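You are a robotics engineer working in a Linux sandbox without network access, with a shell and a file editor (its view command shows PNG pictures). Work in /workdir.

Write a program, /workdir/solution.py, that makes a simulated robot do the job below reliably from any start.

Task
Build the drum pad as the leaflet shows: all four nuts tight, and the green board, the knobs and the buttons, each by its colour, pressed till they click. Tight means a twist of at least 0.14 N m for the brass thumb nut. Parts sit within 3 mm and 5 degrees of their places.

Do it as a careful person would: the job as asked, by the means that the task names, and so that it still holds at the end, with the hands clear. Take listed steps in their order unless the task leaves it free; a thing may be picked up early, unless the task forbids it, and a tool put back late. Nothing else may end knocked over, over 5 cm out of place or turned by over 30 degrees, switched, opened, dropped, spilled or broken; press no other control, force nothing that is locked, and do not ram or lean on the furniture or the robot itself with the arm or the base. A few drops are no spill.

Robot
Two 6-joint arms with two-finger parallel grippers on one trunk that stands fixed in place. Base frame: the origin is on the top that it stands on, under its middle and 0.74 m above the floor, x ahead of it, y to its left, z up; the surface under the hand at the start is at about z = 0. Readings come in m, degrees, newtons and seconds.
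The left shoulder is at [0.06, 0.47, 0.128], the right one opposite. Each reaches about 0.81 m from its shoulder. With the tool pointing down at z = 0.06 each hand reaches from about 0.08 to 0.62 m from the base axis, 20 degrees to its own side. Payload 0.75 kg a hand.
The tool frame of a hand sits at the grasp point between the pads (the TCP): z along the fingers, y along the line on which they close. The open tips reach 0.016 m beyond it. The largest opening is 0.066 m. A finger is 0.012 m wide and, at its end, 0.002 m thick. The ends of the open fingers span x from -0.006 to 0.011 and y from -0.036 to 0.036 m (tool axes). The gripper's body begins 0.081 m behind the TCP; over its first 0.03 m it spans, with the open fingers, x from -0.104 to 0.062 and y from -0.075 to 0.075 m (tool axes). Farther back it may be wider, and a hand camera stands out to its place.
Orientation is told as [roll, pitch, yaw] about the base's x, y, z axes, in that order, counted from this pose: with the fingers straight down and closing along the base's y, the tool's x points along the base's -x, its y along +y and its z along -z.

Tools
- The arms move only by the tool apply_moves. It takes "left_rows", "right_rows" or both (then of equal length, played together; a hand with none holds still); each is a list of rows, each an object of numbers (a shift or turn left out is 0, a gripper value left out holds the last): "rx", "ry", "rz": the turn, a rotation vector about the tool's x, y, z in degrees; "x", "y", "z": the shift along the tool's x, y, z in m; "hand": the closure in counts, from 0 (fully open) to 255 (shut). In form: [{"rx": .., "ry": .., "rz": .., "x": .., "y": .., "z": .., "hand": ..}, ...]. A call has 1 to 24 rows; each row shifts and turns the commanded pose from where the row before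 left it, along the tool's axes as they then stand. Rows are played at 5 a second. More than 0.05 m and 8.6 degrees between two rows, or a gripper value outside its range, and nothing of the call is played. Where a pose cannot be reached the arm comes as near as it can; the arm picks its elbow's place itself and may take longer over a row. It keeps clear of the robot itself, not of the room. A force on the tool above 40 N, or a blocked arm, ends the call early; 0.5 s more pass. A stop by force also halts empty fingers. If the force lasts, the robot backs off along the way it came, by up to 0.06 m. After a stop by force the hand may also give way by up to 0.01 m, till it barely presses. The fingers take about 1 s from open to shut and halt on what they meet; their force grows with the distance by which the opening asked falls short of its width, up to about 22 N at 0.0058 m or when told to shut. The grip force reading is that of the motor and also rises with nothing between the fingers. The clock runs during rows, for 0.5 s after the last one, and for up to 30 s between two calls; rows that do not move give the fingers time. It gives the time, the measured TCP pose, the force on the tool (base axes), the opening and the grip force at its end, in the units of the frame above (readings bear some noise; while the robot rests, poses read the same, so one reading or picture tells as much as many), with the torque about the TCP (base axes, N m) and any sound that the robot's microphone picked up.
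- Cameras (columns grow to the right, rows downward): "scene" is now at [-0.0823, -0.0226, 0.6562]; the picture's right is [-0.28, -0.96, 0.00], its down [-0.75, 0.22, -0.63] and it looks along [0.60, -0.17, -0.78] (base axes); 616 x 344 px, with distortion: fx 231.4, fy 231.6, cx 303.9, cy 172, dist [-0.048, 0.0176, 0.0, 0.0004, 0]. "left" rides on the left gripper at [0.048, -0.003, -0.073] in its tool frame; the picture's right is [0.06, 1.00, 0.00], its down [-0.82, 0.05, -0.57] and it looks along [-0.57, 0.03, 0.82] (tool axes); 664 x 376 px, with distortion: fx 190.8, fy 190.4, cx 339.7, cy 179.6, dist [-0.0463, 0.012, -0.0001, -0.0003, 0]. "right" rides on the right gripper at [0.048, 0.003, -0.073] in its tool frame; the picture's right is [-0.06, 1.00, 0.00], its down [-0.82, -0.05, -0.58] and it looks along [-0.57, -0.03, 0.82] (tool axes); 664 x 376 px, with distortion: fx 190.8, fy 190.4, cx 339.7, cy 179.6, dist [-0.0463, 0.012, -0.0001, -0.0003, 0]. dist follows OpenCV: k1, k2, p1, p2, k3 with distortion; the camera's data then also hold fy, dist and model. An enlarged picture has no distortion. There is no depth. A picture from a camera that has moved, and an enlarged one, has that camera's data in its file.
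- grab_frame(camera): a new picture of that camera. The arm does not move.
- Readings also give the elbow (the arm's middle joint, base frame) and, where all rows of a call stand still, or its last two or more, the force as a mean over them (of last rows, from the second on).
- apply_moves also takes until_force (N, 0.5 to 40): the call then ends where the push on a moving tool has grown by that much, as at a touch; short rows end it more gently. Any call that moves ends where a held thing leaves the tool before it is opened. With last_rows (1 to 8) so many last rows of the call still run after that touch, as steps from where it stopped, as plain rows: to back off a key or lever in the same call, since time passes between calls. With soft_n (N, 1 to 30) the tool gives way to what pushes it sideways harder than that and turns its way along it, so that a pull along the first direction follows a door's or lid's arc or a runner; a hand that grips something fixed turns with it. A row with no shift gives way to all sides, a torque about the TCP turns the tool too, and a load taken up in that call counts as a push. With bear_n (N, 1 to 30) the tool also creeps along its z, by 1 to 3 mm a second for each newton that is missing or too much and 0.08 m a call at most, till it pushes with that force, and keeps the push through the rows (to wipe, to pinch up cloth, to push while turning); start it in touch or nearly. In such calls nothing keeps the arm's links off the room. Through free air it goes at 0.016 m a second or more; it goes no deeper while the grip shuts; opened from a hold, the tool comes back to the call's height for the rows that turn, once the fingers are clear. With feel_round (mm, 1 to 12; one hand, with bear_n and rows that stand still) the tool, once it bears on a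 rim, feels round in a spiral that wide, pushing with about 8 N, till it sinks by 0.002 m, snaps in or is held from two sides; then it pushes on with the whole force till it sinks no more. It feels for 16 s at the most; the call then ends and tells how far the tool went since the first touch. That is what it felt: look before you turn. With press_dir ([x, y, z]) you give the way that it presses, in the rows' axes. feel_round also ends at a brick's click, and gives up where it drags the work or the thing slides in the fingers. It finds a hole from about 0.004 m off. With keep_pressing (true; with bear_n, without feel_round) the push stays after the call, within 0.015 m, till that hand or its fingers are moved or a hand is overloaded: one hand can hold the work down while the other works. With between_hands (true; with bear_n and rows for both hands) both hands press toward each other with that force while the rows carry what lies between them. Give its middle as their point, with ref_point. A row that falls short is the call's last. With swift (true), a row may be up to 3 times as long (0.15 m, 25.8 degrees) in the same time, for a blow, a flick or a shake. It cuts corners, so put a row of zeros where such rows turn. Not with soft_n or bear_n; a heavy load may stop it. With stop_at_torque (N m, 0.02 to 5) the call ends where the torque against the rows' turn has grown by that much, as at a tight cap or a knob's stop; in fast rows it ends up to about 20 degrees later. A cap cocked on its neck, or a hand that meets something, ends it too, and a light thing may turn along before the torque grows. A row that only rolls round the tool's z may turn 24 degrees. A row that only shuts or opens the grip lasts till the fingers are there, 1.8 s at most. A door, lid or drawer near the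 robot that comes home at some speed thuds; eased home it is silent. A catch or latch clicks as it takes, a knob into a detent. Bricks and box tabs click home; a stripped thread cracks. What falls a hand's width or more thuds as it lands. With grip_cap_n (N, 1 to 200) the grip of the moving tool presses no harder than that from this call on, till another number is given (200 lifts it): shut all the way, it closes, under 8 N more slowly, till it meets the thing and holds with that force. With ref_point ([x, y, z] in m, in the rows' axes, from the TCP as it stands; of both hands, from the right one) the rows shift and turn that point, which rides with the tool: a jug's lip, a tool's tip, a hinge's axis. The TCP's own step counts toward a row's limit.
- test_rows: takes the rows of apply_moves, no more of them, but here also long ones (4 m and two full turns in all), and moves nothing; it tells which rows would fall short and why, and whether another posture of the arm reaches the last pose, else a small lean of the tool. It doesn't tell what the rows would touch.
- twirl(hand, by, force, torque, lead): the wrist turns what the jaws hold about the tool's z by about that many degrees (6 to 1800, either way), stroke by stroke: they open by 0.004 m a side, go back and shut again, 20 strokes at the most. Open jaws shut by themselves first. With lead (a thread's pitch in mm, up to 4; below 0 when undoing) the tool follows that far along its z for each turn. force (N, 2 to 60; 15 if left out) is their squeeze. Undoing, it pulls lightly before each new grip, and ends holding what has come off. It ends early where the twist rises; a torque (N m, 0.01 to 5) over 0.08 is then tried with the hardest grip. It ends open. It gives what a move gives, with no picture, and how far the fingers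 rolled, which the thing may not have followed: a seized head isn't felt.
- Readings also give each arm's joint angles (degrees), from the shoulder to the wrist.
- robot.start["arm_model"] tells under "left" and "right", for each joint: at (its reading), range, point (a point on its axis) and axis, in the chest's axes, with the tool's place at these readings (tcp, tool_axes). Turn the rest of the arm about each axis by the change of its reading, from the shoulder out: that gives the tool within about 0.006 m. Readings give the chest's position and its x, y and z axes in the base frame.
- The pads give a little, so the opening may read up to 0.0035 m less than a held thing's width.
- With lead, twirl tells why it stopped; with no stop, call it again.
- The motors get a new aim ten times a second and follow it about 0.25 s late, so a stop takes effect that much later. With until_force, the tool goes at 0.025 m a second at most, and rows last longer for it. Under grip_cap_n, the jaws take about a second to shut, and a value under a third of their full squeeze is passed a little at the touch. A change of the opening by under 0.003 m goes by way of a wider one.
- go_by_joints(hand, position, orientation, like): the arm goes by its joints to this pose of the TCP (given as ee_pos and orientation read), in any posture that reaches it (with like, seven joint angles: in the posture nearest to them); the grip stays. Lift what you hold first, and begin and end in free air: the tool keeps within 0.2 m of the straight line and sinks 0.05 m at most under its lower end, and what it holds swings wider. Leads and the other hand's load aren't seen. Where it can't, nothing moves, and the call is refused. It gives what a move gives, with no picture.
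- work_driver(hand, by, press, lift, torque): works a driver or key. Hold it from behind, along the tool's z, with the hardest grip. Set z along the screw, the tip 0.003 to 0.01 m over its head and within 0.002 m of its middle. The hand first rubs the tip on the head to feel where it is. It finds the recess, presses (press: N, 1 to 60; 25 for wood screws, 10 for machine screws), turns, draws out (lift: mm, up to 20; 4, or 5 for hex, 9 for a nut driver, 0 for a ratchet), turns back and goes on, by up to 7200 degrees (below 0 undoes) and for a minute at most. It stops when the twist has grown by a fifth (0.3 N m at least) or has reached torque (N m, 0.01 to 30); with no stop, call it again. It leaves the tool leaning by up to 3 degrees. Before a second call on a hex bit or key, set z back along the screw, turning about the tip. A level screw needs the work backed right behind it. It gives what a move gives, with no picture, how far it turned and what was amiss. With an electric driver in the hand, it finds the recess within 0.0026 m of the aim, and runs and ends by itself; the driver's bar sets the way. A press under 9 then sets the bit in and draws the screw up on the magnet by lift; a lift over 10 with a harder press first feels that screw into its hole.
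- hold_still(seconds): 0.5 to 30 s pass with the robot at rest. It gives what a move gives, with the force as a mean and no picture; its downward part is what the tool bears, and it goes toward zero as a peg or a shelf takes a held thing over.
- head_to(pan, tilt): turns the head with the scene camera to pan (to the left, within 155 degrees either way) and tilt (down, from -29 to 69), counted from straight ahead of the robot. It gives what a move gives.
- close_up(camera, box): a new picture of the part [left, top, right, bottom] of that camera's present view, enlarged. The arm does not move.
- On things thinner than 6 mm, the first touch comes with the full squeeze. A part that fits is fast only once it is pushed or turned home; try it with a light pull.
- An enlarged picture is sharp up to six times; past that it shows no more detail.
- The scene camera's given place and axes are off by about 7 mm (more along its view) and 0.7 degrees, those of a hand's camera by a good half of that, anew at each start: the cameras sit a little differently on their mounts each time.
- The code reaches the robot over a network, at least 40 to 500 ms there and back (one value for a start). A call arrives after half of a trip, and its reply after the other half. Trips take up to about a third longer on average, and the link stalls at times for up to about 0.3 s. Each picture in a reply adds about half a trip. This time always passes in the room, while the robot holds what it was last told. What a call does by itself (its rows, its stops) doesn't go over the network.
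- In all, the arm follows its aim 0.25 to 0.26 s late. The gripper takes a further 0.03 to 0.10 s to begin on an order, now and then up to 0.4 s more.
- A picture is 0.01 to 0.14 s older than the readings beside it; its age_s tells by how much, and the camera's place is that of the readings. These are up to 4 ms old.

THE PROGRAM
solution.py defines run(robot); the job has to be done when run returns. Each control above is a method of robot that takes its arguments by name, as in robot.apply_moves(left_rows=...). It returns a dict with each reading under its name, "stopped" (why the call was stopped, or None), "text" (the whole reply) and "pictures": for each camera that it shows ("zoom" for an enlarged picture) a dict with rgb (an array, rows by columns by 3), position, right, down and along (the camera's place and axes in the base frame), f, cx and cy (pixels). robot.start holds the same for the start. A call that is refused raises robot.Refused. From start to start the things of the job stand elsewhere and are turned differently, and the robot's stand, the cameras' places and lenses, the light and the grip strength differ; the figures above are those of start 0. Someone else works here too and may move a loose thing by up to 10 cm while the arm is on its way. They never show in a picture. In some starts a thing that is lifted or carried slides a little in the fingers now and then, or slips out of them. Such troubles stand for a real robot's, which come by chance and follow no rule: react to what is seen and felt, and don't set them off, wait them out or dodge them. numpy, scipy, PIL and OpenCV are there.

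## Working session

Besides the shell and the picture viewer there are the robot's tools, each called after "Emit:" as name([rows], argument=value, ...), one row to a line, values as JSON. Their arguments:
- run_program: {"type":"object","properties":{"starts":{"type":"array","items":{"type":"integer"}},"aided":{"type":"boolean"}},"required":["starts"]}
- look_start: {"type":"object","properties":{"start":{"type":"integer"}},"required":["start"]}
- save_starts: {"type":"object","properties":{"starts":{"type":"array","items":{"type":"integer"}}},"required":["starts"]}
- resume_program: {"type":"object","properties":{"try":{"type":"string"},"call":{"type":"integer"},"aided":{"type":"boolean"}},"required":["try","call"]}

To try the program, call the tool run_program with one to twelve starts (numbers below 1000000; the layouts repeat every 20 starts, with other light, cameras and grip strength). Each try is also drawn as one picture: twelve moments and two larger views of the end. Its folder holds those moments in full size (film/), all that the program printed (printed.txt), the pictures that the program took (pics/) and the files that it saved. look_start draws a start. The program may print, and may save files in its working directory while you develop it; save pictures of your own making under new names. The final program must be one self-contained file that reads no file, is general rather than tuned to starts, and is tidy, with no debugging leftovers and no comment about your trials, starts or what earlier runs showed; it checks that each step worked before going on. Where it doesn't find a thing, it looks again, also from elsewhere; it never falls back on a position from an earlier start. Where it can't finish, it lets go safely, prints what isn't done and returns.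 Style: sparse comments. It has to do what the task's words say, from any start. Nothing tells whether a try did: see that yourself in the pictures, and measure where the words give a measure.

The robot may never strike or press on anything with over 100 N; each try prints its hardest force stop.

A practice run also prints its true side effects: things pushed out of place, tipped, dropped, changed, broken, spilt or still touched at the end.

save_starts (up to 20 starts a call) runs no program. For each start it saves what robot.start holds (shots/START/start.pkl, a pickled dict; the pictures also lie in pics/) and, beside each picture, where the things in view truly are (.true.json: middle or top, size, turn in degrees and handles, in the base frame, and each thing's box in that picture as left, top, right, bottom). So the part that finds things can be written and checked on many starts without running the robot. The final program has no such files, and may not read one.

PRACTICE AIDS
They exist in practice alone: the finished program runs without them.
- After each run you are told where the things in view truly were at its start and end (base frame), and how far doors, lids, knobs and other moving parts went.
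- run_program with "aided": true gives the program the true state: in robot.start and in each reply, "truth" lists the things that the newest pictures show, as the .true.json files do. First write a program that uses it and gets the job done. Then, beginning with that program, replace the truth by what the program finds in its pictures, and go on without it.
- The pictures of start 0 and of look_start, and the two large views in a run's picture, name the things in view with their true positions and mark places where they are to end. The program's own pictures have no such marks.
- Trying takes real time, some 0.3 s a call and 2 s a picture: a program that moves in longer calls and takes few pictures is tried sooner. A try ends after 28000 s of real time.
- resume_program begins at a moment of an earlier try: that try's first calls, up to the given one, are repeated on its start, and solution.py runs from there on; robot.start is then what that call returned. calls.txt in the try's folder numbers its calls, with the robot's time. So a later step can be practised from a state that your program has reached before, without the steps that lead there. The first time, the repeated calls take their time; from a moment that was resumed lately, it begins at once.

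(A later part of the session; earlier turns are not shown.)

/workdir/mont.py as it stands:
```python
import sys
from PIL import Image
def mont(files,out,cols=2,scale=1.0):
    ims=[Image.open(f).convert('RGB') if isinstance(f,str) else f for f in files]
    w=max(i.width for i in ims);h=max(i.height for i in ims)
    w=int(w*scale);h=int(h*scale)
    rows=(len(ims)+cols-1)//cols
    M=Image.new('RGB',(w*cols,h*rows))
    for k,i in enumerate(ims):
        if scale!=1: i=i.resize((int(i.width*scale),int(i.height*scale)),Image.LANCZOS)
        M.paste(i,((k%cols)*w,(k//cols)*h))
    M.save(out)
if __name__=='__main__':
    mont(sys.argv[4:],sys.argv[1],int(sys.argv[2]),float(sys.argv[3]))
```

```bash
cd /workdir; ls; wc -l src/*.py dbg.py build.py dev.py; cat build.py dbg.py
```

```text
__pycache__
build.py
dbg.py
dev.py
exp
mont.py
pics
runs
shots
solution.py
src
start0
tmp
   207 src/a_geom.py
   211 src/b_edges.py
    57 src/c_kin.py
    61 src/d_kit.py
   148 src/e_parts.py
   103 src/f_bench.py
   383 src/g_arm.py
    79 src/h_head.py
   181 src/i_find.py
   163 src/j_plan.py
   352 src/k_job.py
    39 dbg.py
    10 build.py
    70 dev.py
  2064 total
"""python3 build.py [final | experiment.py]"""
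import glob,sys,re
src=''.join(open(f).read() for f in sorted(glob.glob('/workdir/src/*.py')))
mode=sys.argv[1] if len(sys.argv)>1 else ''
if mode=='final':
    src=''.join(l for l in src.splitlines(True) if not l.rstrip().endswith('#dbg'))
else:
    src+='\n'+open('/workdir/dbg.py').read()+'\n'+(open(mode).read() if mode else '')
    src+='\n_run=run\ndef run(robot):\n    t0=_tm.time()\n    try:_run(Spy(robot))\n    finally:print("sim %.0f real %.0f cpu %.0f calls %d"%(_D.t,_tm.time()-t0,_tm.process_time(),_D.n))\n'
compile(src,'solution.py','exec');open('/workdir/solution.py','w').write(src);print(len(src.splitlines()),'lines')
import pickle as _pk, time as _tm, os as _os
np.set_printoptions(precision=2, suppress=True, linewidth=200)
U6 = np.r_[[MM] * 3, [DEG] * 3]
class _D: t = 0.0; n = 0; truth = {}; log = None; txt = None; robot = None; echo = False
def _fmt(v):
    if isinstance(v, (float, np.floating)): return '%.2f' % v
    if isinstance(v, np.ndarray): return '[' + ' '.join('%.1f' % x for x in v.ravel()) + ']'
    return str(v)
def say(*a):
    s = '%d %.0f ' % (_D.n, _D.t) + ' '.join(map(_fmt, a))
    if _D.txt: _D.txt.write(s + '\n'); _D.txt.flush()
    elif _D.echo: print(s)
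def note(*a):
    if _D.log: _pk.dump((_D.n,) + a, _D.log); _D.log.flush()
def extra(r):
    return ' | '.join(l for l in r['text'].splitlines() if not l.startswith(('t:', 'left_', 'right_', 'chest', 'head pan')) and 'joints allow' not in l)
def note_picture(pic, arm=None, found=None):
    pic.n = _D.n
    note('pic', dict(cam=pic.cam, side=arm and arm.side, q=arm and arm.q, mount=arm and arm.mount, width=arm and arm.width,
                     hidden=None if pic.hidden is None else cv2.imencode('.png', pic.hidden.astype(np.uint8))[1],
                     found=found and (found.pose, found.info, found.share, found.count), error=arm and arm.error, base=arm and arm.bench.base))
def note_move(arm, reply): note('move', dict(side=arm.side, command=arm.command, q=arm.q, tracked=arm.tracked, force=arm.force, pose=arm.pose))
def note_follow(arm, last): note('follow', dict(side=arm.side, goal=last, way=arm.way, qc=arm.link.angles(arm.command), q=arm.q, tracked=arm.tracked, held=arm.held and arm.held.kind.name))
class Spy:
    def __init__(s, robot):
        s._r, s.start, s.Refused = robot, robot.start, robot.Refused
        _D.log, _D.txt, _D.robot = open('log.pkl', 'wb'), open('say.txt', 'w'), s
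        _D.truth = robot.start.get('truth'); note('start', robot.start)
    def __getattr__(s, name):
        f = getattr(s._r, name)
        def g(**k):
            _D.n += 1
            r = f(**k)
            _D.t = r.get('t', _D.t)
            if r.get('truth'): _D.truth = r['truth']
            note('call', name, k, {a: b for a, b in r.items() if a != 'pictures'})
            if 't' in r and extra(r): say('   >', name, extra(r)[:400])
            return r
        return g
```

```bash
cd /workdir; cat src/a_geom.py src/b_edges.py src/c_kin.py
```

```text
"""Builds the finger drum pad with two soft arms, guided by the hand cameras.

The arms' readings are off by millimetres and degrees, so every picture is fitted to an edge
model of the kit. That gives the hand's true pose, and it trains a model of the arm's error.
Poses are 4 x 4 matrices in the kit's frame: the origin is on the bench under the case's
middle, x points to the case's back, y to its left.
"""
from functools import cache
from itertools import chain, islice, zip_longest

import cv2
import numpy as np
from scipy import ndimage, spatial
from scipy.spatial.transform import Rotation

cv2.setNumThreads(1)
MM = 1e-3
DEG = np.pi / 180
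EX, EY, EZ = np.eye(3)
DOWN = np.diag([-1.0, 1.0, -1.0])


# ---------------------------------------------------------------- geometry

def unit(v):
    v = np.asarray(v, float)
    return v / np.maximum(np.linalg.norm(v, axis=-1, keepdims=True), 1e-12)


def norm(v):
    return float(np.linalg.norm(v))


def rot(v):
    return cv2.Rodrigues(np.asarray(v, float))[0]


def rotvec(R):
    s = 0.5 * np.array([R[2, 1] - R[1, 2], R[0, 2] - R[2, 0], R[1, 0] - R[0, 1]])
    c, n = 0.5 * (np.trace(R) - 1), norm(s)
    if c < -0.99:
        return Rotation.from_matrix(R).as_rotvec()
    return s if n < 1e-9 else s * np.arctan2(n, c) / n


def frame(R=None, p=(0, 0, 0)):
    T = np.eye(4)
    if R is not None:
        T[:3, :3] = R
    T[:3, 3] = p
    return T


def inv(T):
    return frame(T[:3, :3].T, -T[:3, :3].T @ T[:3, 3])


def apply(T, X):
    return np.asarray(X, float) @ T[:3, :3].T + T[:3, 3]


def shifted(T, d):
    return frame(T[:3, :3], T[:3, 3] + d)


def nudged(T, d):
    """T shifted by d[:3] and turned about its own origin by d[3:], both in the outer axes."""
    return frame(rot(d[3:]) @ T[:3, :3], T[:3, 3] + d[:3])


def offset(A, B):
    """The d for which nudged(B, d) is A."""
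    return np.r_[A[:3, 3] - B[:3, 3], rotvec(A[:3, :3] @ B[:3, :3].T)]


def square(R):
    U, _, V = np.linalg.svd(np.asarray(R, float))
    return U @ V


def angle_between(a, b):
    return float(np.arccos(np.clip(unit(a) @ unit(b), -1, 1)))


def aligning(a, b):
    """The least rotation that takes direction a to b."""
    axis = np.cross(unit(a), unit(b))
    if norm(axis) < 1e-6:
        axis = np.cross(a, EX if abs(unit(a)[0]) < 0.9 else EY)
    return rot(unit(axis) * angle_between(a, b))


def heading(a):
    return np.array([np.cos(a), np.sin(a), 0.0])


def pointing_down(yaw):
    return rot(EZ * yaw) @ DOWN


def wrap(a, period=2 * np.pi):
    return (a + period / 2) % period - period / 2


def spread(shift, turn, axes=np.eye(3)):
    """Information matrix of a pose known to so many mm and degrees (numbers or triples)."""
    scaled = np.kron(np.eye(2), axes) / np.r_[np.broadcast_to(shift, 3) * MM, np.broadcast_to(turn, 3) * DEG]
    return scaled @ scaled.T


# ---------------------------------------------------------------- pictures

class Picture:
    """One picture with its lens. told is the camera's pose as the robot reads it, cam the true one."""

    def __init__(self, data):
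        self.rgb = np.ascontiguousarray(data["rgb"], np.uint8)
        self.h, self.w = self.rgb.shape[:2]
        self.f = np.array([data["f"], data.get("fy", data["f"])], float)
        self.c = np.array([data["cx"], data["cy"]], float)
        self.dist = np.array(data.get("dist", np.zeros(5)), float)
        self.told = frame(square(np.array([data["right"], data["down"], data["along"]]).T), data["position"])
        self.cam, self.hidden, self.sure, self.height_doubt = self.told, None, False, MM
        self._lab = None

    @property
    def lab(self):
        if self._lab is None:
            self._lab = cv2.GaussianBlur(to_lab(self.rgb), (0, 0), 0.7)
        return self._lab

    def bend(self, n):
        k1, k2, p1, p2, k3 = self.dist
        x, y = n[..., 0], n[..., 1]
        r2 = np.minimum(x * x + y * y, 6.0)
        g = 1 + r2 * (k1 + r2 * (k2 + r2 * k3))
        return np.stack([x * g + 2 * p1 * x * y + p2 * (r2 + 2 * x * x),
                         y * g + p1 * (r2 + 2 * y * y) + 2 * p2 * x * y], -1)

    def project(self, X):
        """Pixels of points given in the camera's frame."""
        n = X[..., :2] / np.maximum(X[..., 2:], 1e-3)
        return (self.bend(n) if self.dist.any() else n) * self.f + self.c

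    def rays(self, uv):
        goal = (np.asarray(uv, float) - self.c) / self.f
        n = goal.copy()
        for _ in range(12 if self.dist.any() else 0):
            n += goal - self.bend(n)
        return np.concatenate([n, np.ones_like(n[..., :1])], -1)

    def pixels(self, X):
        return self.project(apply(inv(self.cam), X))

    def on_level(self, uv, z):
        d = self.rays(uv) @ self.cam[:3, :3].T
        return self.cam[:3, 3] + d * (z - self.cam[2, 3]) / np.minimum(d[..., 2:], -1e-3)

    def box_round(self, centre, radius):
        """The part of the picture to enlarge for a ball given in the camera's frame."""
        uv = self.project(centre + radius * np.vstack([np.eye(3), -np.eye(3)]))
        size = np.array([self.w, self.h])
        span = size * np.clip((np.ptp(uv, axis=0) / size).max(), 1 / 6, 0.8)
        corner = np.clip(self.project(centre) - span / 2, 0, size - span)
        return [int(v) for v in np.r_[corner, corner + span]]

    def patch(self, centre, radius, grain):
        """A picture that looks straight at a ball, with pixels of the size grain there and with full contrast."""
        X = apply(inv(self.cam), centre)
        R, n, f = aligning(EZ, X), int(radius / grain), norm(X) / grain
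        v, u = np.mgrid[-n:n + 1, -n:n + 1]
        uv = self.project(np.dstack([u, v, np.full(u.shape, f)]) @ R.T)
        shrink = norm(uv[n, n + 1] - uv[n, n])
        rgb = cv2.GaussianBlur(self.rgb, (0, 0), 0.35 * min(shrink, 12)) if shrink > 1.3 else self.rgb
        right, down, along = (self.cam[:3, :3] @ R).T
        pic = Picture(dict(rgb=sample(rgb, uv), f=f, cx=n, cy=n, right=right, down=down, along=along, position=self.cam[:3, 3]))
        pic.hidden = ~self.shows(uv)
        pic.lab[:] *= 8.5 / np.clip(np.percentile(np.linalg.norm(np.dstack(slopes(pic.lab)), axis=2), 95), 4, 8.5)
        return pic

    def sees(self, X, margin=2):
        X = apply(inv(self.cam), X)
        return (np.abs(X[..., :2]).max(-1) < 2.3 * X[..., 2]) & self.shows(self.project(X), margin)

    def shows(self, uv, margin=2):
        u, v = uv[..., 0], uv[..., 1]
        ok = (u >= margin) & (v >= margin) & (u < self.w - 1 - margin) & (v < self.h - 1 - margin)
        if self.hidden is not None:
            ok &= ~self.hidden[np.clip(v + 0.5, 0, self.h - 1).astype(int), np.clip(u + 0.5, 0, self.w - 1).astype(int)]
        return ok


def to_lab(rgb):
    return cv2.cvtColor(rgb.astype(np.float32) / 255, cv2.COLOR_RGB2Lab)


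def sample(image, uv):
    """Bilinear samples of an image at an array of pixel places."""
    flat = np.clip(uv.reshape(-1, 2), -9, 9999).astype(np.float32)
    n = len(flat)
    grid = np.resize(flat, (n // 4096 + 1, min(n, 4096), 2))
    out = cv2.remap(image, grid, None, cv2.INTER_LINEAR, borderMode=cv2.BORDER_REPLICATE)
    return out.reshape((-1,) + image.shape[2:])[:n].reshape(uv.shape[:-1] + image.shape[2:])


def slopes(image):
    return [cv2.Sobel(image, cv2.CV_32F, *d) / 8 for d in ((1, 0), (0, 1))]


# ---------------------------------------------------------------- fitting edge models

ANY = (0, 0, 0)
LIGHTER, DARKER = (1, 0, 0), (-1, 0, 0)


class Edges:
    """Points on a body's edges, each between a flat face and a wall.

    tone is the way that the colour (in Lab) differs inside the body's outline from outside.
    A crease is used whenever its face shows, any other point only where it forms the outline.
    """

    def __init__(self, table=None, blocks=()):
        self.table = np.zeros((0, 17)) if table is None else table
        self.blocks = list(blocks)

    def __add__(self, other):
        return Edges(np.vstack([self.table, other.table]), self.blocks + other.blocks)

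    @staticmethod
    def of(points, tangent, face, wall, tone, crease=False, weight=1.0):
        n = len(points)
        columns = [np.broadcast_to(np.asarray(c, float), (n, 3)) for c in (points, tangent, face, wall, unit(tone))]
        return Edges(np.hstack(columns + [np.tile([float(crease), weight], (n, 1))]))

    def at(self, T):
        table = self.table.copy()
        table[:, :3] = apply(T, table[:, :3])
        for k in (3, 6, 9):
            table[:, k:k + 3] = table[:, k:k + 3] @ T[:3, :3].T
        return Edges(table, [(T @ B, half) for B, half in self.blocks])

    def plain(self):
        """The same edges, with no hue asked of them."""
        table = self.table.copy()
        table[table[:, 13:15].any(1), 12:15] = 0
        return Edges(table, self.blocks)

    def seen_from(self, eye):
        """Rows of place, tangent, inward direction, tone and weight for the points in sight."""
        t = self.table
        view = unit(eye - t[:, :3])
        face, wall = (view * t[:, 6:9]).sum(1), (view * t[:, 9:12]).sum(1)
        keep = ((face > 0.05) & ((wall < 0.03) | (t[:, 15] > 0))) | ((face < 0.03) & (wall > 0.03))
        inward = -np.where((face > 0.05)[:, None], t[:, 9:12], t[:, 6:9] + t[:, 9:12])
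        weight = t[:, 16:] * np.linalg.norm(np.cross(view, t[:, 3:6]), axis=1, keepdims=True)
        rows = np.hstack([t[:, :6], inward, t[:, 12:15], weight])[keep]
        return rows[~behind(self.blocks, rows[:, :3], eye)]


def behind(blocks, X, eye):
    """Which points have one of the boxes or drums between them and the eye."""
    hit = np.zeros(len(X), bool)
    for B, half in blocks:
        a = (X - B[:3, 3]) @ B[:3, :3]
        d = (eye - B[:3, 3]) @ B[:3, :3] - a + 1e-9
        if len(half) == 3:
            t0, t1 = (-half - a) / d, (half - a) / d
        else:
            dd = (d[:, :2] ** 2).sum(1)
            nearest = -(a[:, :2] * d[:, :2]).sum(1) / dd
            chord = np.sqrt(np.maximum(nearest ** 2 - ((a[:, :2] ** 2).sum(1) - half[0] ** 2) / dd, 0))
            t0 = np.stack([nearest - chord, (-half[1] - a[:, 2]) / d[:, 2]], 1)
            t1 = np.stack([nearest + chord, (half[1] - a[:, 2]) / d[:, 2]], 1)
        hit |= np.minimum(np.maximum(t0, t1).min(1), 1) > np.maximum(np.minimum(t0, t1).max(1), 0)
    return hit


def block(x, y, half, z0, z1):
    """A box, or with one half size a drum, that hides what is behind it. The builders take mm."""
    return Edges(blocks=[(frame(None, np.array([x, y, (z0 + z1) / 2]) * MM),
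                          (np.r_[half, (z1 - z0) / 2] - 0.15) * MM)])


def line(a, b, face, wall, tone, step=3.0, trim=1.5, **kind):
    a, b = np.array(a, float), np.array(b, float)
    along = unit(b - a)
    points = np.linspace(a + trim * along, b - trim * along, max(2, round(norm(b - a) / step)))
    return Edges.of(points * MM, along, face, wall, tone, **kind)


def oblong(x, y, hx, hy, z, tone, up=1, out=1, **kind):
    edges = Edges()
    for s in (1, -1):
        edges += line((x + s * hx, y - hy, z), (x + s * hx, y + hy, z), up * EZ, out * s * EX, tone, **kind)
        edges += line((x - hx, y + s * hy, z), (x + hx, y + s * hy, z), up * EZ, out * s * EY, tone, **kind)
    return edges


def cuboid(x, y, hx, hy, z0, z1, tone):
    edges = oblong(x, y, hx, hy, z1, tone, crease=True) + oblong(x, y, hx, hy, z0, tone, up=-1)
    for s in (1, -1):
        for t in (1, -1):
            edges += line((x + s * hx, y + t * hy, z0), (x + s * hx, y + t * hy, z1), s * EX, t * EY, tone)
    return edges + block(x, y, (hx, hy), z0, z1)


def ring(x, y, r, z, tone, up=1, out=1, n=28, **kind):
    a = np.arange(n) * 2 * np.pi / n
    radial = np.stack([np.cos(a), np.sin(a), 0 * a], 1)
    return Edges.of((radial * r + [x, y, z]) * MM, np.cross(EZ, radial), up * EZ, out * radial, tone, **kind)


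def flank(x, y, r0, z0, r1, z1, tone, levels=4, n=48, **kind):
    """The sides of a drum or cone; only those on the outline are ever used."""
    a = np.repeat(np.arange(n) * 2 * np.pi / n, levels)
    t = np.tile((np.arange(levels) + 0.7) / (levels + 0.4), n)[:, None]
    before, radial, after = (np.stack([np.cos(a + d), np.sin(a + d), 0 * a], 1) for d in (-np.pi / n, 0, np.pi / n))
    points = radial * (r0 + t * (r1 - r0)) + EZ * (z0 + t * (z1 - z0)) + [x, y, 0]
    faces = [unit(side * (z1 - z0) + EZ * (r0 - r1)) for side in (before, after)]
    return Edges.of(points * MM, unit(radial * (r1 - r0) + EZ * (z1 - z0)), *faces, tone, **kind)


def traced(pic, shape, T):
    """A shape at pose T in the camera's frame: its points, their pixels and inward normals, tones, weights."""
    rows = shape.seen_from(inv(T)[:3, 3])
    X = apply(T, rows[:, :3])
    uv = pic.project(X)
    keep = (X[:, 2] > 0.02) & (np.abs(X[:, :2]).max(1) < 2.3 * X[:, 2]) & pic.shows(uv)
    rows, X, uv = rows[keep], X[keep], uv[keep]
    slope = np.stack([(pic.project(X + 1e-5 * e) - uv) / 1e-5 for e in np.eye(3)], -1)
    along = unit(np.einsum("nij,nj->ni", slope, rows[:, 3:6] @ T[:3, :3].T))
    normal = along[:, ::-1] * [1, -1]
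    inward = np.einsum("nij,nj->ni", slope, rows[:, 6:9] @ T[:3, :3].T)
    normal *= np.where((normal * inward).sum(1) < 0, -1, 1)[:, None]
    return X, uv, normal, np.einsum("ni,nij->nj", normal, slope), rows[:, 9:12], rows[:, 12]


def edge_strength(pic, uv, normal, tone, steps, blur=1.0):
    """The colour step across each point's edge, at the given distances along its normal."""
    along = normal[:, ::-1] * [1, -1]
    at = uv[:, None] + normal[:, None] * steps[None, :, None]
    side = np.array([-1.0, 0, 1.0])[:, None, None, None] * blur * along[None, :, None]
    half = blur * normal[None, :, None]
    step = (sample(pic.lab, at + side + half) - sample(pic.lab, at + side - half)).mean(0)
    signed = np.einsum("nsc,nc->ns", step, tone)
    strength = np.where(tone.any(1)[:, None], signed, np.linalg.norm(step, axis=2))
    return np.maximum(strength, 0) * pic.shows(at, 1)


def nearest_edges(pic, uv, normal, tone, reach):
    """For each point the distance to the picture's best edge near it, and how distinct that is."""
    pitch = max(0.5, reach / 10)
    steps = np.arange(-np.ceil(reach / pitch) - 1, np.ceil(reach / pitch) + 2) * pitch
    g = edge_strength(pic, uv, normal, tone, steps, max(1.0, pitch * 0.7))
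    mid = g[:, 1:-1]
    peak = (mid >= g[:, :-2]) & (mid > g[:, 2:]) & (mid > 1.5)
    merit = peak * np.sqrt(mid) * np.exp(-0.5 * (steps[1:-1] / (0.8 * reach)) ** 2)
    k, i = merit.argmax(1) + 1, np.arange(len(uv))
    a, b, c = g[i, k - 1], g[i, k], g[i, k + 1]
    distance = steps[k] + pitch * np.clip(0.5 * (a - c) / np.minimum(a - 2 * b + c, -1e-6), -0.5, 0.5)
    return distance, (merit.max(1) > 0) * np.clip((b - 1.0) / 6.0, 0, 1)


class Fit:
    """A fitted pose, its information matrix, the share of the model's edges found, and their count."""

    def __init__(self, pose, info, share, count):
        self.pose, self.info, self.share, self.count = pose, info, share, count


def fit(views, shape, pose, prior, reaches, moving_camera=False, guess=None):
    """Fits a shape's pose in views, pairs of a picture and its camera's pose.

    With moving_camera the shape stands still, and pose is that of the tool that carries the cameras.
    prior is the information matrix of the given pose, guess another pose to begin from.
    """
    T = pose if guess is None else guess
    info, share, count = np.zeros((6, 6)), 0.0, 0.0
    for reach in reaches:
        J, r, w, weight, near = [], [], [], [], []
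        for pic, cam in views:
            world = T @ cam if moving_camera else cam
            X, uv, normal, slope, tone, wt = traced(pic, shape, inv(world) if moving_camera else inv(cam) @ T)
            if len(X) == 0:
                continue
            scale = max(1.5, reach * pic.f[0] / views[0][0].f[0])
            distance, clear = nearest_edges(pic, uv, normal, tone, scale)
            g = slope @ world[:3, :3].T * (-1 if moving_camera else 1)
            J.append(np.hstack([g, np.cross(apply(world, X) - T[:3, 3], g)]))
            r.append(distance), w.append(clear * wt), weight.append(wt), near.append(np.full(len(X), scale))
        if sum(map(len, r)) < 6:
            return Fit(T, np.zeros((6, 6)), 0.0, 0.0)
        J, r, w, weight, near = map(np.concatenate, (J, r, w, weight, near))
        d, away = np.zeros(6), offset(T, pose)
        for narrow in (1.0, 0.6, 0.4, 0.35):
            k = w / (1 + ((r - J @ d) / (narrow * near)) ** 2) ** 2 / (0.6 * near) ** 2
            info = J.T @ (J * k[:, None])
            d = np.linalg.solve(info + prior, J.T @ (k * r) - prior @ away)
        T = nudged(T, d)
        count = float((w * np.exp(-0.5 * ((r - J @ d) / (0.5 * near)) ** 2)).sum())
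        share = count / weight.sum()
    return Fit(T, info, share, count)


def likely_views(pic, shape, cams, count):
    """Of many camera poses close to the first, the indices of those that best explain the blurred picture."""
    X, _, normal, _, tone, _ = traced(pic, shape, inv(cams[0]))
    if len(X) < 10:
        return [0]
    some = slice(None, None, len(X) // 220 + 1)
    X, normal, tone = apply(cams[0], X[some]), normal[some], tone[some]
    soft, scores = slopes(cv2.GaussianBlur(pic.lab, (0, 0), 3.0)), []
    for batch in np.array_split(np.array(cams), len(cams) // 300 + 1):
        uv = pic.project((X[None] - batch[:, None, :3, 3]) @ batch[:, :3, :3])
        step = sum(sample(s, uv) * normal[None, :, k, None] for k, s in enumerate(soft))
        scores.append((np.tanh((step * tone).sum(2) / 1.2) * pic.shows(uv)).sum(1))
    return list(np.argsort(-np.concatenate(scores))[:count])


# ---------------------------------------------------------------- an arm's kinematics

def turn_z(a):
    c, s = np.cos(a), np.sin(a)
    return np.array([[c, -s, 0], [s, c, 0], [0, 0, 1]])


def turn_y(a):
    c, s = np.cos(a), np.sin(a)
    return np.array([[c, 0, s], [0, 1, 0], [-s, 0, c]])


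class Linkage:
    """Angles are waist, shoulder from upright, elbow from straight, forearm roll, wrist pitch, tool roll."""

    LOW = np.array([-170, -80, 9, -100, -95, -168]) * DEG
    HIGH = np.array([170, 78, 155, 100, 123, 168]) * DEG

    def __init__(self, start, side):
        model = start["arm_model"][side]
        chest = frame(np.array(start["chest axes"]).T, start["chest position"])
        points = apply(chest, model["point"])
        self.shoulder, elbow, wrist = points[1], points[3], points[5]
        self.upper, self.fore = norm(elbow - self.shoulder), norm(wrist - elbow)
        self.first_pose = chest @ frame(square(np.array(model["tool_axes"]).T), model["tcp"])
        self.hand = EZ * norm(self.first_pose[:3, 3] - wrist)

    def chain(self, q):
        R1 = turn_z(q[0])
        elbow = self.shoulder + self.upper * (R1 @ turn_y(q[1]))[:, 2]
        R3 = R1 @ turn_y(q[1] + q[2])
        wrist = elbow + self.fore * R3[:, 2]
        R4 = R3 @ turn_z(q[3])
        R = R4 @ turn_y(q[4]) @ turn_z(q[5])
        axes = np.array([EZ, R1[:, 1], R1[:, 1], R3[:, 2], R4[:, 1], R[:, 2]])
        return frame(R, wrist + R @ self.hand), axes, np.array([self.shoulder, self.shoulder, elbow, wrist, wrist, wrist])

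    def pose(self, q):
        return self.chain(q)[0]

    def jacobian(self, q, point=(0, 0, 0)):
        T, axes, origins = self.chain(q)
        return np.vstack([np.cross(axes, apply(T, point) - origins).T, axes.T])

    def angles(self, T):
        """The elbow-up angles for a tool pose; out of reach the elbow's is zero."""
        w = apply(T, -self.hand) - self.shoulder
        a, b = self.upper, self.fore
        q3 = np.arccos(np.clip((w @ w - a * a - b * b) / (2 * a * b), -1, 1))
        q2 = np.arctan2(np.hypot(w[0], w[1]), w[2]) - np.arctan2(b * np.sin(q3), a + b * np.cos(q3))
        q1 = np.arctan2(w[1], w[0])
        M = (turn_z(q1) @ turn_y(q2 + q3)).T @ T[:3, :3]
        q4 = wrap(np.arctan2(M[1, 2], M[0, 2]), np.pi)
        M = turn_z(q4).T @ M
        return np.array([q1, q2, q3, q4, np.arctan2(M[0, 2], M[2, 2]), np.arctan2(M[1, 0], M[1, 1])])
```

```bash
cd /workdir; cat src/d_kit.py src/e_parts.py src/f_bench.py
```

```text
# ---------------------------------------------------------------- the kit, in mm

MAT_TOP, CASE_FLOOR, CASE_TOP, STUD_TOP, PLATE_THICK = 9.3, 20.3, 54.3, 66.3, 3.0
MAT_HALF = (166.5, 336.6)
STUDS = [(65, -85), (-65, -85), (-65, 85), (65, 85)]
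SHAFTS = [(36, 52), (36, -52)]
BUTTON_HOLES = [(x, y) for x in (-5, -47) for y in (44, 0, -44)]


def place(x, y, z, yaw=0.0):
    return frame(turn_z(yaw * DEG), np.array([x, y, z]) * MM)


def mat_shape():
    return oblong(0.3, 0, *MAT_HALF, 8.3, (0, -0.3, -1), step=8, trim=10)


def case_outside():
    e = oblong(0, 0, 79.6, 99.66, CASE_TOP, (0, 0.6, 1), step=4)
    for s in (1, -1):
        e += block(s * 75, 0, (4.7, 99.7), 9, CASE_TOP) + block(0, s * 95, (79.7, 4.7), 9, CASE_TOP)
        for t in (1, -1):
            e += block(s * 62.2, t * 82.2, (8, 8), 9, CASE_TOP)
    return e


def case_inside():
    e = oblong(0, 0, 70.2, 90.27, CASE_TOP, LIGHTER, out=-1, crease=True, trim=18, step=5)
    for s in (1, -1):
        e += oblong(36.1, s * 58, 13.2, 4.2, 27.15, LIGHTER)
        for t in (1, -1):
            corner = (s * 54.2, t * 74.27, CASE_TOP)
            e += line((s * 54.2, t * 90.27, CASE_TOP), corner, EZ, -s * EX, LIGHTER, crease=True)
            e += line((s * 70.2, t * 74.27, CASE_TOP), corner, EZ, -t * EY, LIGHTER, crease=True)
    e += ring(-29.85, 40, 23.7, 26.25, LIGHTER, n=48) + ring(-29.85, 40, 21.38, 26.25, LIGHTER, out=-1, n=48)
    return e + oblong(-29.85, -37.9, 16.33, 27.23, 27.15, LIGHTER) + oblong(-29.85, -37.9, 14.2, 25.1, 27.15, LIGHTER, out=-1)


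def plate_shape():
    e = oblong(30, 0, 10.46, 25.44, 15.1, DARKER) + oblong(30, 0, 10.46, 25.44, PLATE_THICK, DARKER, up=-1)
    for z, up in ((PLATE_THICK, 1), (0, -1)):
        e += oblong(0, 0, 80, 100, z, LIGHTER, up=up, trim=6, step=4)
        for holes, radius, n in ((STUDS, 3.13, 12), (SHAFTS, 4.2, 12), (BUTTON_HOLES, 12.0, 28)):
            for x, y in holes:
                e += ring(x, y, radius, z, LIGHTER, up, -1, n)
    return e + block(30, 0, (10.46, 25.44), PLATE_THICK, 15.1)


def finger_shape(width):
    """The outline of the finger ends as the hand's own camera sees it."""
    e, t = Edges(), np.linspace(0.06, 1, 14)[:, None]
    for s in (1, -1):
        y = s * width / 2 / MM
        for a, b, wall in (((9.0, y, 16), (15.3, y + s * 12.6, -14), s * EY),
                           ((8.7, y, 16), (-1.3, y, 16), EZ),
                           ((-1.6, y, 16), (-12.1, y + s * 2.9, -14), -EX)):
            a, b = np.array(a), np.array(b)
            e += Edges.of((a + t * (b - a)) * MM, unit(b - a), unit([48, 0, -89]), wall, DARKER, crease=True)
    return e


# ---------------------------------------------------------------- the loose parts, in mm

RED, GREEN, BLUE, YELLOW = (0, 1, 0.4), (-0.1, -1, 0.3), (-0.3, 0.2, -1), (0, -0.15, 1)
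BRASS, PURPLE = (-0.35, 0, 1), (-0.3, 1, -0.6)


def button_shape(tone):
    e = ring(0, 0, 10.2, 0, tone, up=-1, crease=True) + ring(0, 0, 11.8, 2.7, tone, up=-1) + flank(0, 0, 11.8, 3, 11.8, 15, tone, 7)
    e += ring(0, 0, 14.55, 16.1, tone, up=-1, crease=True) + flank(0, 0, 14.55, 17, 14.55, 22, tone, 3)
    e += ring(0, 0, 14.55, 22.85, tone) + ring(0, 0, 10.77, 24.3, DARKER, crease=True) + ring(0, 0, 10.25, 26.8, ANY)
    return e + block(0, 0, (10.2,), 0, 26.8) + block(0, 0, (11.8,), 2.7, 16.5) + block(0, 0, (14.55,), 16.1, 22.85)


def nut_shape():
    e = ring(0, 0, 5.8, 0, BRASS, up=-1, crease=True, n=20) + flank(0, 0, 5.8, 0, 5.8, 4, BRASS, 3)
    e += ring(0, 0, 10.66, 4.45, BRASS, up=-1, crease=True) + flank(0, 0, 10.66, 5, 10.66, 12, BRASS, 5)
    e += ring(0, 0, 10.66, 12.2, BRASS) + ring(0, 0, 10.15, 13, ANY, crease=True)
    e += ring(0, 0, 3.38, 13, LIGHTER, out=-1, crease=True) + ring(0, 0, 2.8, 0, LIGHTER, -1, -1, crease=True)
    return e + block(0, 0, (5.8,), 0, 13) + block(0, 0, (10.66,), 4.45, 12.2)


def knob_shape():
    e = ring(0, 0, 10.46, 0, DARKER, up=-1) + flank(0, 0, 10.5, 0, 10.5, 16, DARKER, 8)
    return e + ring(0, 0, 9.23, 16.56, LIGHTER, crease=True) + block(0, 0, (10.4,), 0, 15) + block(0, 0, (9.2,), 0, 16.5)


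def speaker_shape():
    e = ring(0, 0, 19.9, 0, ANY, up=-1, n=40) + ring(0, 0, 20.1, 2.46, ANY, n=40, crease=True)
    e += ring(0, 0, 11.06, 6.5, DARKER, up=-1) + flank(0, 0, 11.06, 7, 11.06, 15, DARKER) + ring(0, 0, 10.8, 15.53, ANY, crease=True)
    return e + block(0, 0, (10.9,), 0, 15.5) + block(0, 0, (19.9,), 0, 2.4)


def battery_shape():
    e = block(0, 0, (12.6, 23.6), 0.3, 16.1)
    for s in (1, -1):
        e += line((-12.6, s * 12.5, 16.5), (12.6, s * 12.5, 16.5), EZ, -s * EY, PURPLE, crease=True)
        for t in (1, -1):
            z = 8.25 + t * 7.9
            e += line((-12.6, s * 23.65, z), (12.6, s * 23.65, z), t * EZ, s * EY, PURPLE)
            e += line((s * 12.8, -12, z), (s * 12.8, 12, z), t * EZ, s * EX, ANY)
            e += line((t * 13.1, s * 12.5, 0), (t * 13.1, s * 12.5, 16.5), t * EX, -s * EY, PURPLE, crease=True)
            e += line((t * 12.65, s * 23.65, 0), (t * 12.65, s * 23.65, 16.5), t * EX, s * EY, PURPLE)
            for end in (1, -1):
                e += line((s * 12.65, end * 12.5, z), (s * 12.65, end * 24, z), t * EZ, s * EX, PURPLE)
    return e


def board_shape():
    e = oblong(0, 0, 16.05, 66.1, 1.5, GREEN, trim=3) + oblong(0, 0, 16.05, 66.1, 0, GREEN, up=-1, trim=3)
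    for s in (1, -1):
        e += ring(0, s * 31, 2.64, 1.5, ANY, out=-1, n=12) + cuboid(0, s * 52.1, 6.35, 6.4, 1.5, 8.8, ANY)
        e += flank(0, s * 52.1, 3, 16, 3, 41, ANY, 8) + ring(0, s * 52.1, 2.1, 42.6, ANY, n=10, crease=True)
        e += block(0, s * 52.1, (3,), 9, 42.6)
    return e + cuboid(0, 0, 9.84, 16.85, 1.5, 14.2, ANY) + block(0, 0, (16, 66), 0, 1.5)


def tinted(first, last, chroma):
    """A test for Lab colours with a hue from first to last degrees and at least that chroma."""
    def test(lab):
        hue = np.degrees(np.arctan2(lab[..., 2], lab[..., 1]))
        return ((hue - first) % 360 < last - first) & (np.hypot(lab[..., 1], lab[..., 2]) > chroma)
    return test


def grey(lab):
    return np.clip((24 - np.hypot(lab[..., 1], lab[..., 2])) / 20, 0, 1)


class Kind:
    """A kind of part, with its origin in the middle of its underside.

    grips lists the width between the fingers, the hand's turn about the part (None: any) and the point held.
    cues lists the tones (None: its colour) and radii of the spots by which it stands out.
    colour tests its pixels, and coloured is the share of them that should pass.
    rests lists the tilts at which it lies still; folds is how many turns of it look alike (0: all).
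    """

    def __init__(self, name, count, shape, height, grips, cues, colour, coloured=0.75, rests=(0,), folds=0, slab=Edges()):
        self.name, self.count, self.rests, self.folds = name, count, rests, folds
        self.shape, self.plain, self.blocks = shape, shape.plain(), shape.blocks + slab.blocks
        self.grips = [(width * MM, turn, np.array(point) * MM) for width, turn, point in grips]
        self.cues, self.colour, self.coloured, self.middle = cues, colour, coloured, EZ * height / 2 * MM
        rim = np.array([heading(a) for a in np.arange(12) * 30 * DEG])
        box = np.array([(x, y, 0) for x in (-1, 0, 1) for y in np.linspace(-1, 1, 5)])
        self.hulls = [np.vstack([apply(B, (rim * half[0] if len(half) == 2 else box * half) + s * half[-1] * EZ)
                                 for s in (1, -1)]) for B, half in self.blocks]
        self.corners = np.vstack(self.hulls + [2 * self.middle])
        self.radius = np.linalg.norm(self.corners - self.middle, axis=1).max()
        self.grain = np.sqrt(self.radius / 0.012) * 0.5 * MM

    def height(self, R):
        """How high its middle is when it lies on something, turned by R."""
        return -((self.corners - self.middle) @ R[2]).min()

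    def at(self, R, middle):
        return frame(R, middle - R @ self.middle)

    def attitudes(self, tilts):
        """Rotations with these tilts, so closely spaced that a fit can start from one of them."""
        for tilt in np.array(tilts) * DEG:
            span = 2 * np.pi / (self.folds or 1)
            n = int(span * (1 if self.folds else 0.7 * np.sin(tilt)) * self.radius / (5 * self.grain)) + 1
            yield from (turn_z(span * k / n) @ turn_y(tilt) for k in range(n))


def button_kind(name, count, tone, *hues):
    return Kind(name + " button", count, button_shape(tone), 28, [(29, None, (0, 0, 21))], [(None, 13), (tone, 13)], tinted(*hues),
                rests=(0, 78, 180))


YELLOW_BUTTON, GREEN_BUTTON = button_kind("yellow", 2, YELLOW, 62, 110, 11), button_kind("green", 1, GREEN, 115, 185, 14)
RED_BUTTON, BLUE_BUTTON = button_kind("red", 2, RED, 0, 50, 22), button_kind("blue", 1, BLUE, 262, 293, 15)
NUT = Kind("nut", 4, nut_shape(), 13, [(22, None, (0, 0, 8.5))], [(BRASS, 9), (DARKER, 2.7)], tinted(50, 115, 5), rests=(0, 90, 180))
KNOB = Kind("knob", 2, knob_shape(), 17, [(21, None, (0, 0, 10))], [(None, 10), (DARKER, 9), (BLUE, 10)], grey, 0.55, (0, 90, 180))
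SPEAKER = Kind("speaker", 1, speaker_shape(), 16, [(22, None, (0, 0, 12.5)), (40, None, (0, 0, 2))],
               [(None, 17), (DARKER, 8), (BLUE, 17)], grey, 0.45, (0, 124, 180))
BATTERY = Kind("battery", 1, battery_shape(), 16.5, [(26, 90, (0, 0, 13.5)), (48, 0, (0, 0, 13.5))], [(None, 27)],
               tinted(288, 350, 10), 0.38, (0, 90), 2)
BOARD = Kind("board", 1, board_shape(), 43, [(20, 90, (0, 0, 9.5)), (34, 0, (0, 0, 9.5))], [(None, 55)],
             tinted(115, 185, 12), 0.42, folds=2)
PLATE = Kind("plate", 1, plate_shape(), 15, [(21, 90, (30, 0, 10.5))], [(None, 80), (DARKER, 20)], grey, 0.45,
             folds=1, slab=block(0, 0, (80, 100), 0, PLATE_THICK))
KINDS = [PLATE, BOARD, GREEN_BUTTON, RED_BUTTON, BLUE_BUTTON, BATTERY, SPEAKER, YELLOW_BUTTON, KNOB, NUT]


class Part:
    """merit tells how well it explained its picture. in_hand is its pose in the tool's frame while it is held."""

    def __init__(self, kind, pose, merit=0.0):
        self.kind, self.pose, self.merit = kind, pose, merit
        self.in_hand, self.examined, self.placed = None, False, False

    @property
    def middle(self):
        return apply(self.pose, self.kind.middle)

    @property
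    def tilt(self):
        return angle_between(self.pose[:3, 2], EZ)

    def blocks(self):
        return [(self.pose @ B, half) for B, half in self.kind.blocks]

    def overlaps(self, other):
        inside = min(distance(self.blocks(), other.middle), distance(other.blocks(), self.middle))
        return inside < 0.005 or norm(self.middle - other.middle) < 0.015


# ---------------------------------------------------------------- what stands on the bench

class Trouble(Exception):
    """A step didn't work out."""


def distance(blocks, X):
    """How far each point is from the nearest of the boxes and drums; negative inside."""
    nearest = np.full(X.shape[:-1], 1.0)
    for B, half in blocks:
        a = (X - B[:3, 3]) @ B[:3, :3]
        if len(half) == 2:
            a = np.stack([np.hypot(a[..., 0], a[..., 1]), a[..., 2]], -1)
        d = np.abs(a) - half
        nearest = np.minimum(nearest, np.linalg.norm(np.maximum(d, 0), axis=-1) + np.minimum(d.max(-1), 0))
    return nearest


def within(blocks, X, margin):
    """Those of the blocks that may come within a margin of the points."""
    apart = spatial.distance.cdist([B[:3, 3] for B, _ in blocks], X.reshape(-1, 3)).min(1)
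    return [b for b, d in zip(blocks, apart) if d < b[1].sum() + margin]


@cache
def hand_points(width):
    """Points on the fingers, the gripper's body and its camera, and the extra berth that each needs."""
    points = [(x, s * (width / 2 / MM + thick), 16 - t, 0.05 * t) for t in (0, 6, 13, 21, 31, 45, 62, 80)
              for x in (-2 - 0.35 * t, 3.7, 9.5 + 0.2 * t) for s in (1, -1) for thick in (0, 2 + 0.4 * t)]
    points += [(x, y, z, 8) for x in np.linspace(-104, 62, 6) for y in np.linspace(-75, 75, 5) for z in (-81, -135)
               if z == -81 or abs(y) == 75 or x in (-104, 62)]
    points += [(x, y, -62, 6) for x in (36, 64) for y in (-22, 22)] + [(0, 0, -200, 60)]
    points = np.array(points) * MM
    return points[:, :3], points[:, 3]


class Bench:
    """The landmarks, the fixed obstacles and the parts. base, case and lid are the poses of the robot,
    the case and the fitted plate."""

    def __init__(self, shoulders):
        self.stand = block(0, 0, (30,), 0, 500).at(frame(turn_y(-11 * DEG))) + block(0, 0, (58,), 0, 25)
        for x, y, _ in np.array(shoulders) / MM:
            self.stand += block(x, y, (104,), 0, 14) + block(x, y, (66,), 0, 150)
        self.base, self.case, self.lid, self.parts = np.eye(4), np.eye(4), None, []
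        self.clutter, self.sounds = np.zeros((0, 3)), []
        self.arrange()
        self.floors, self.walls = self.floors[:1], self.stand.blocks

    def arrange(self):
        """Takes up new poses of the robot, the case or the plate."""
        leaflet = block(0, 0, (8, 213), 0, 305).at(frame(turn_y(29 * DEG), (0.2, 0, 0)))
        floors = block(0, 0, (2000, 2000), -500, 0.15) + block(0, 0, np.add(MAT_HALF, 4), -50, MAT_TOP + 0.15)
        floors += block(0, 0, (80, 100), 0, CASE_FLOOR + 0.15).at(self.case)
        case, lid = case_outside().at(self.case), Edges()
        if self.lid is None:
            self.work = case + case_inside().at(self.case)
        else:
            self.work, lid = Edges(blocks=case.blocks) + PLATE.shape.at(self.lid), Edges(blocks=PLATE.blocks).at(self.lid)
        studs = sum((block(x, y, (2.6,), 0, STUD_TOP) for x, y in STUDS), Edges()).at(self.case)
        self.landmarks = mat_shape() + self.work
        self.floors, self.walls = (floors + lid).blocks, (self.stand.at(self.base) + leaflet + case + studs + lid).blocks

    def move_case(self, change):
        self.case, self.lid = change @ self.case, None if self.lid is None else change @ self.lid
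        for part in self.parts:
            if part.placed:
                part.pose = change @ part.pose
        self.arrange()

    def level(self, point):
        """The height of what lies under a point."""
        return max(B[2, 3] + half[2] for B, half in self.floors if (np.abs(apply(inv(B), point))[:2] < half[:2]).all())

    def loose(self, kind=None):
        return [part for part in self.parts if not part.placed and part.in_hand is None and kind in (None, part.kind)]

    def take_in(self, seen):
        """Adds parts that were just seen, and drops the records that they outdate."""
        stale = [old for old in self.loose() if not any(old.overlaps(part) for part in seen)]
        self.parts = [old for old in self.parts if old in stale or old not in self.loose()] + seen
        for kind in {part.kind for part in seen}:
            apart = {old: min(norm(old.middle - part.middle) for part in seen if part.kind is kind) for old in stale if old.kind is kind}
            surplus = sum(part.kind is kind for part in self.parts) - kind.count
            for old in sorted(apart, key=apart.get)[:max(surplus, 0)]:
                self.parts.remove(old)

    def listen(self, reply):
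        for row in reply["text"].splitlines():
            if row.startswith("heard:"):
                self.sounds += [sound.strip() for sound in row[6:].split(",")]
        return reply

    def part_blocks(self, without=()):
        return [b for part in self.parts if part not in without for b in part.blocks()]

    def obstacles(self, *without):
        return self.floors + self.walls + self.part_blocks(without)

    def sight(self):
        return self.landmarks + Edges(blocks=self.part_blocks())
```

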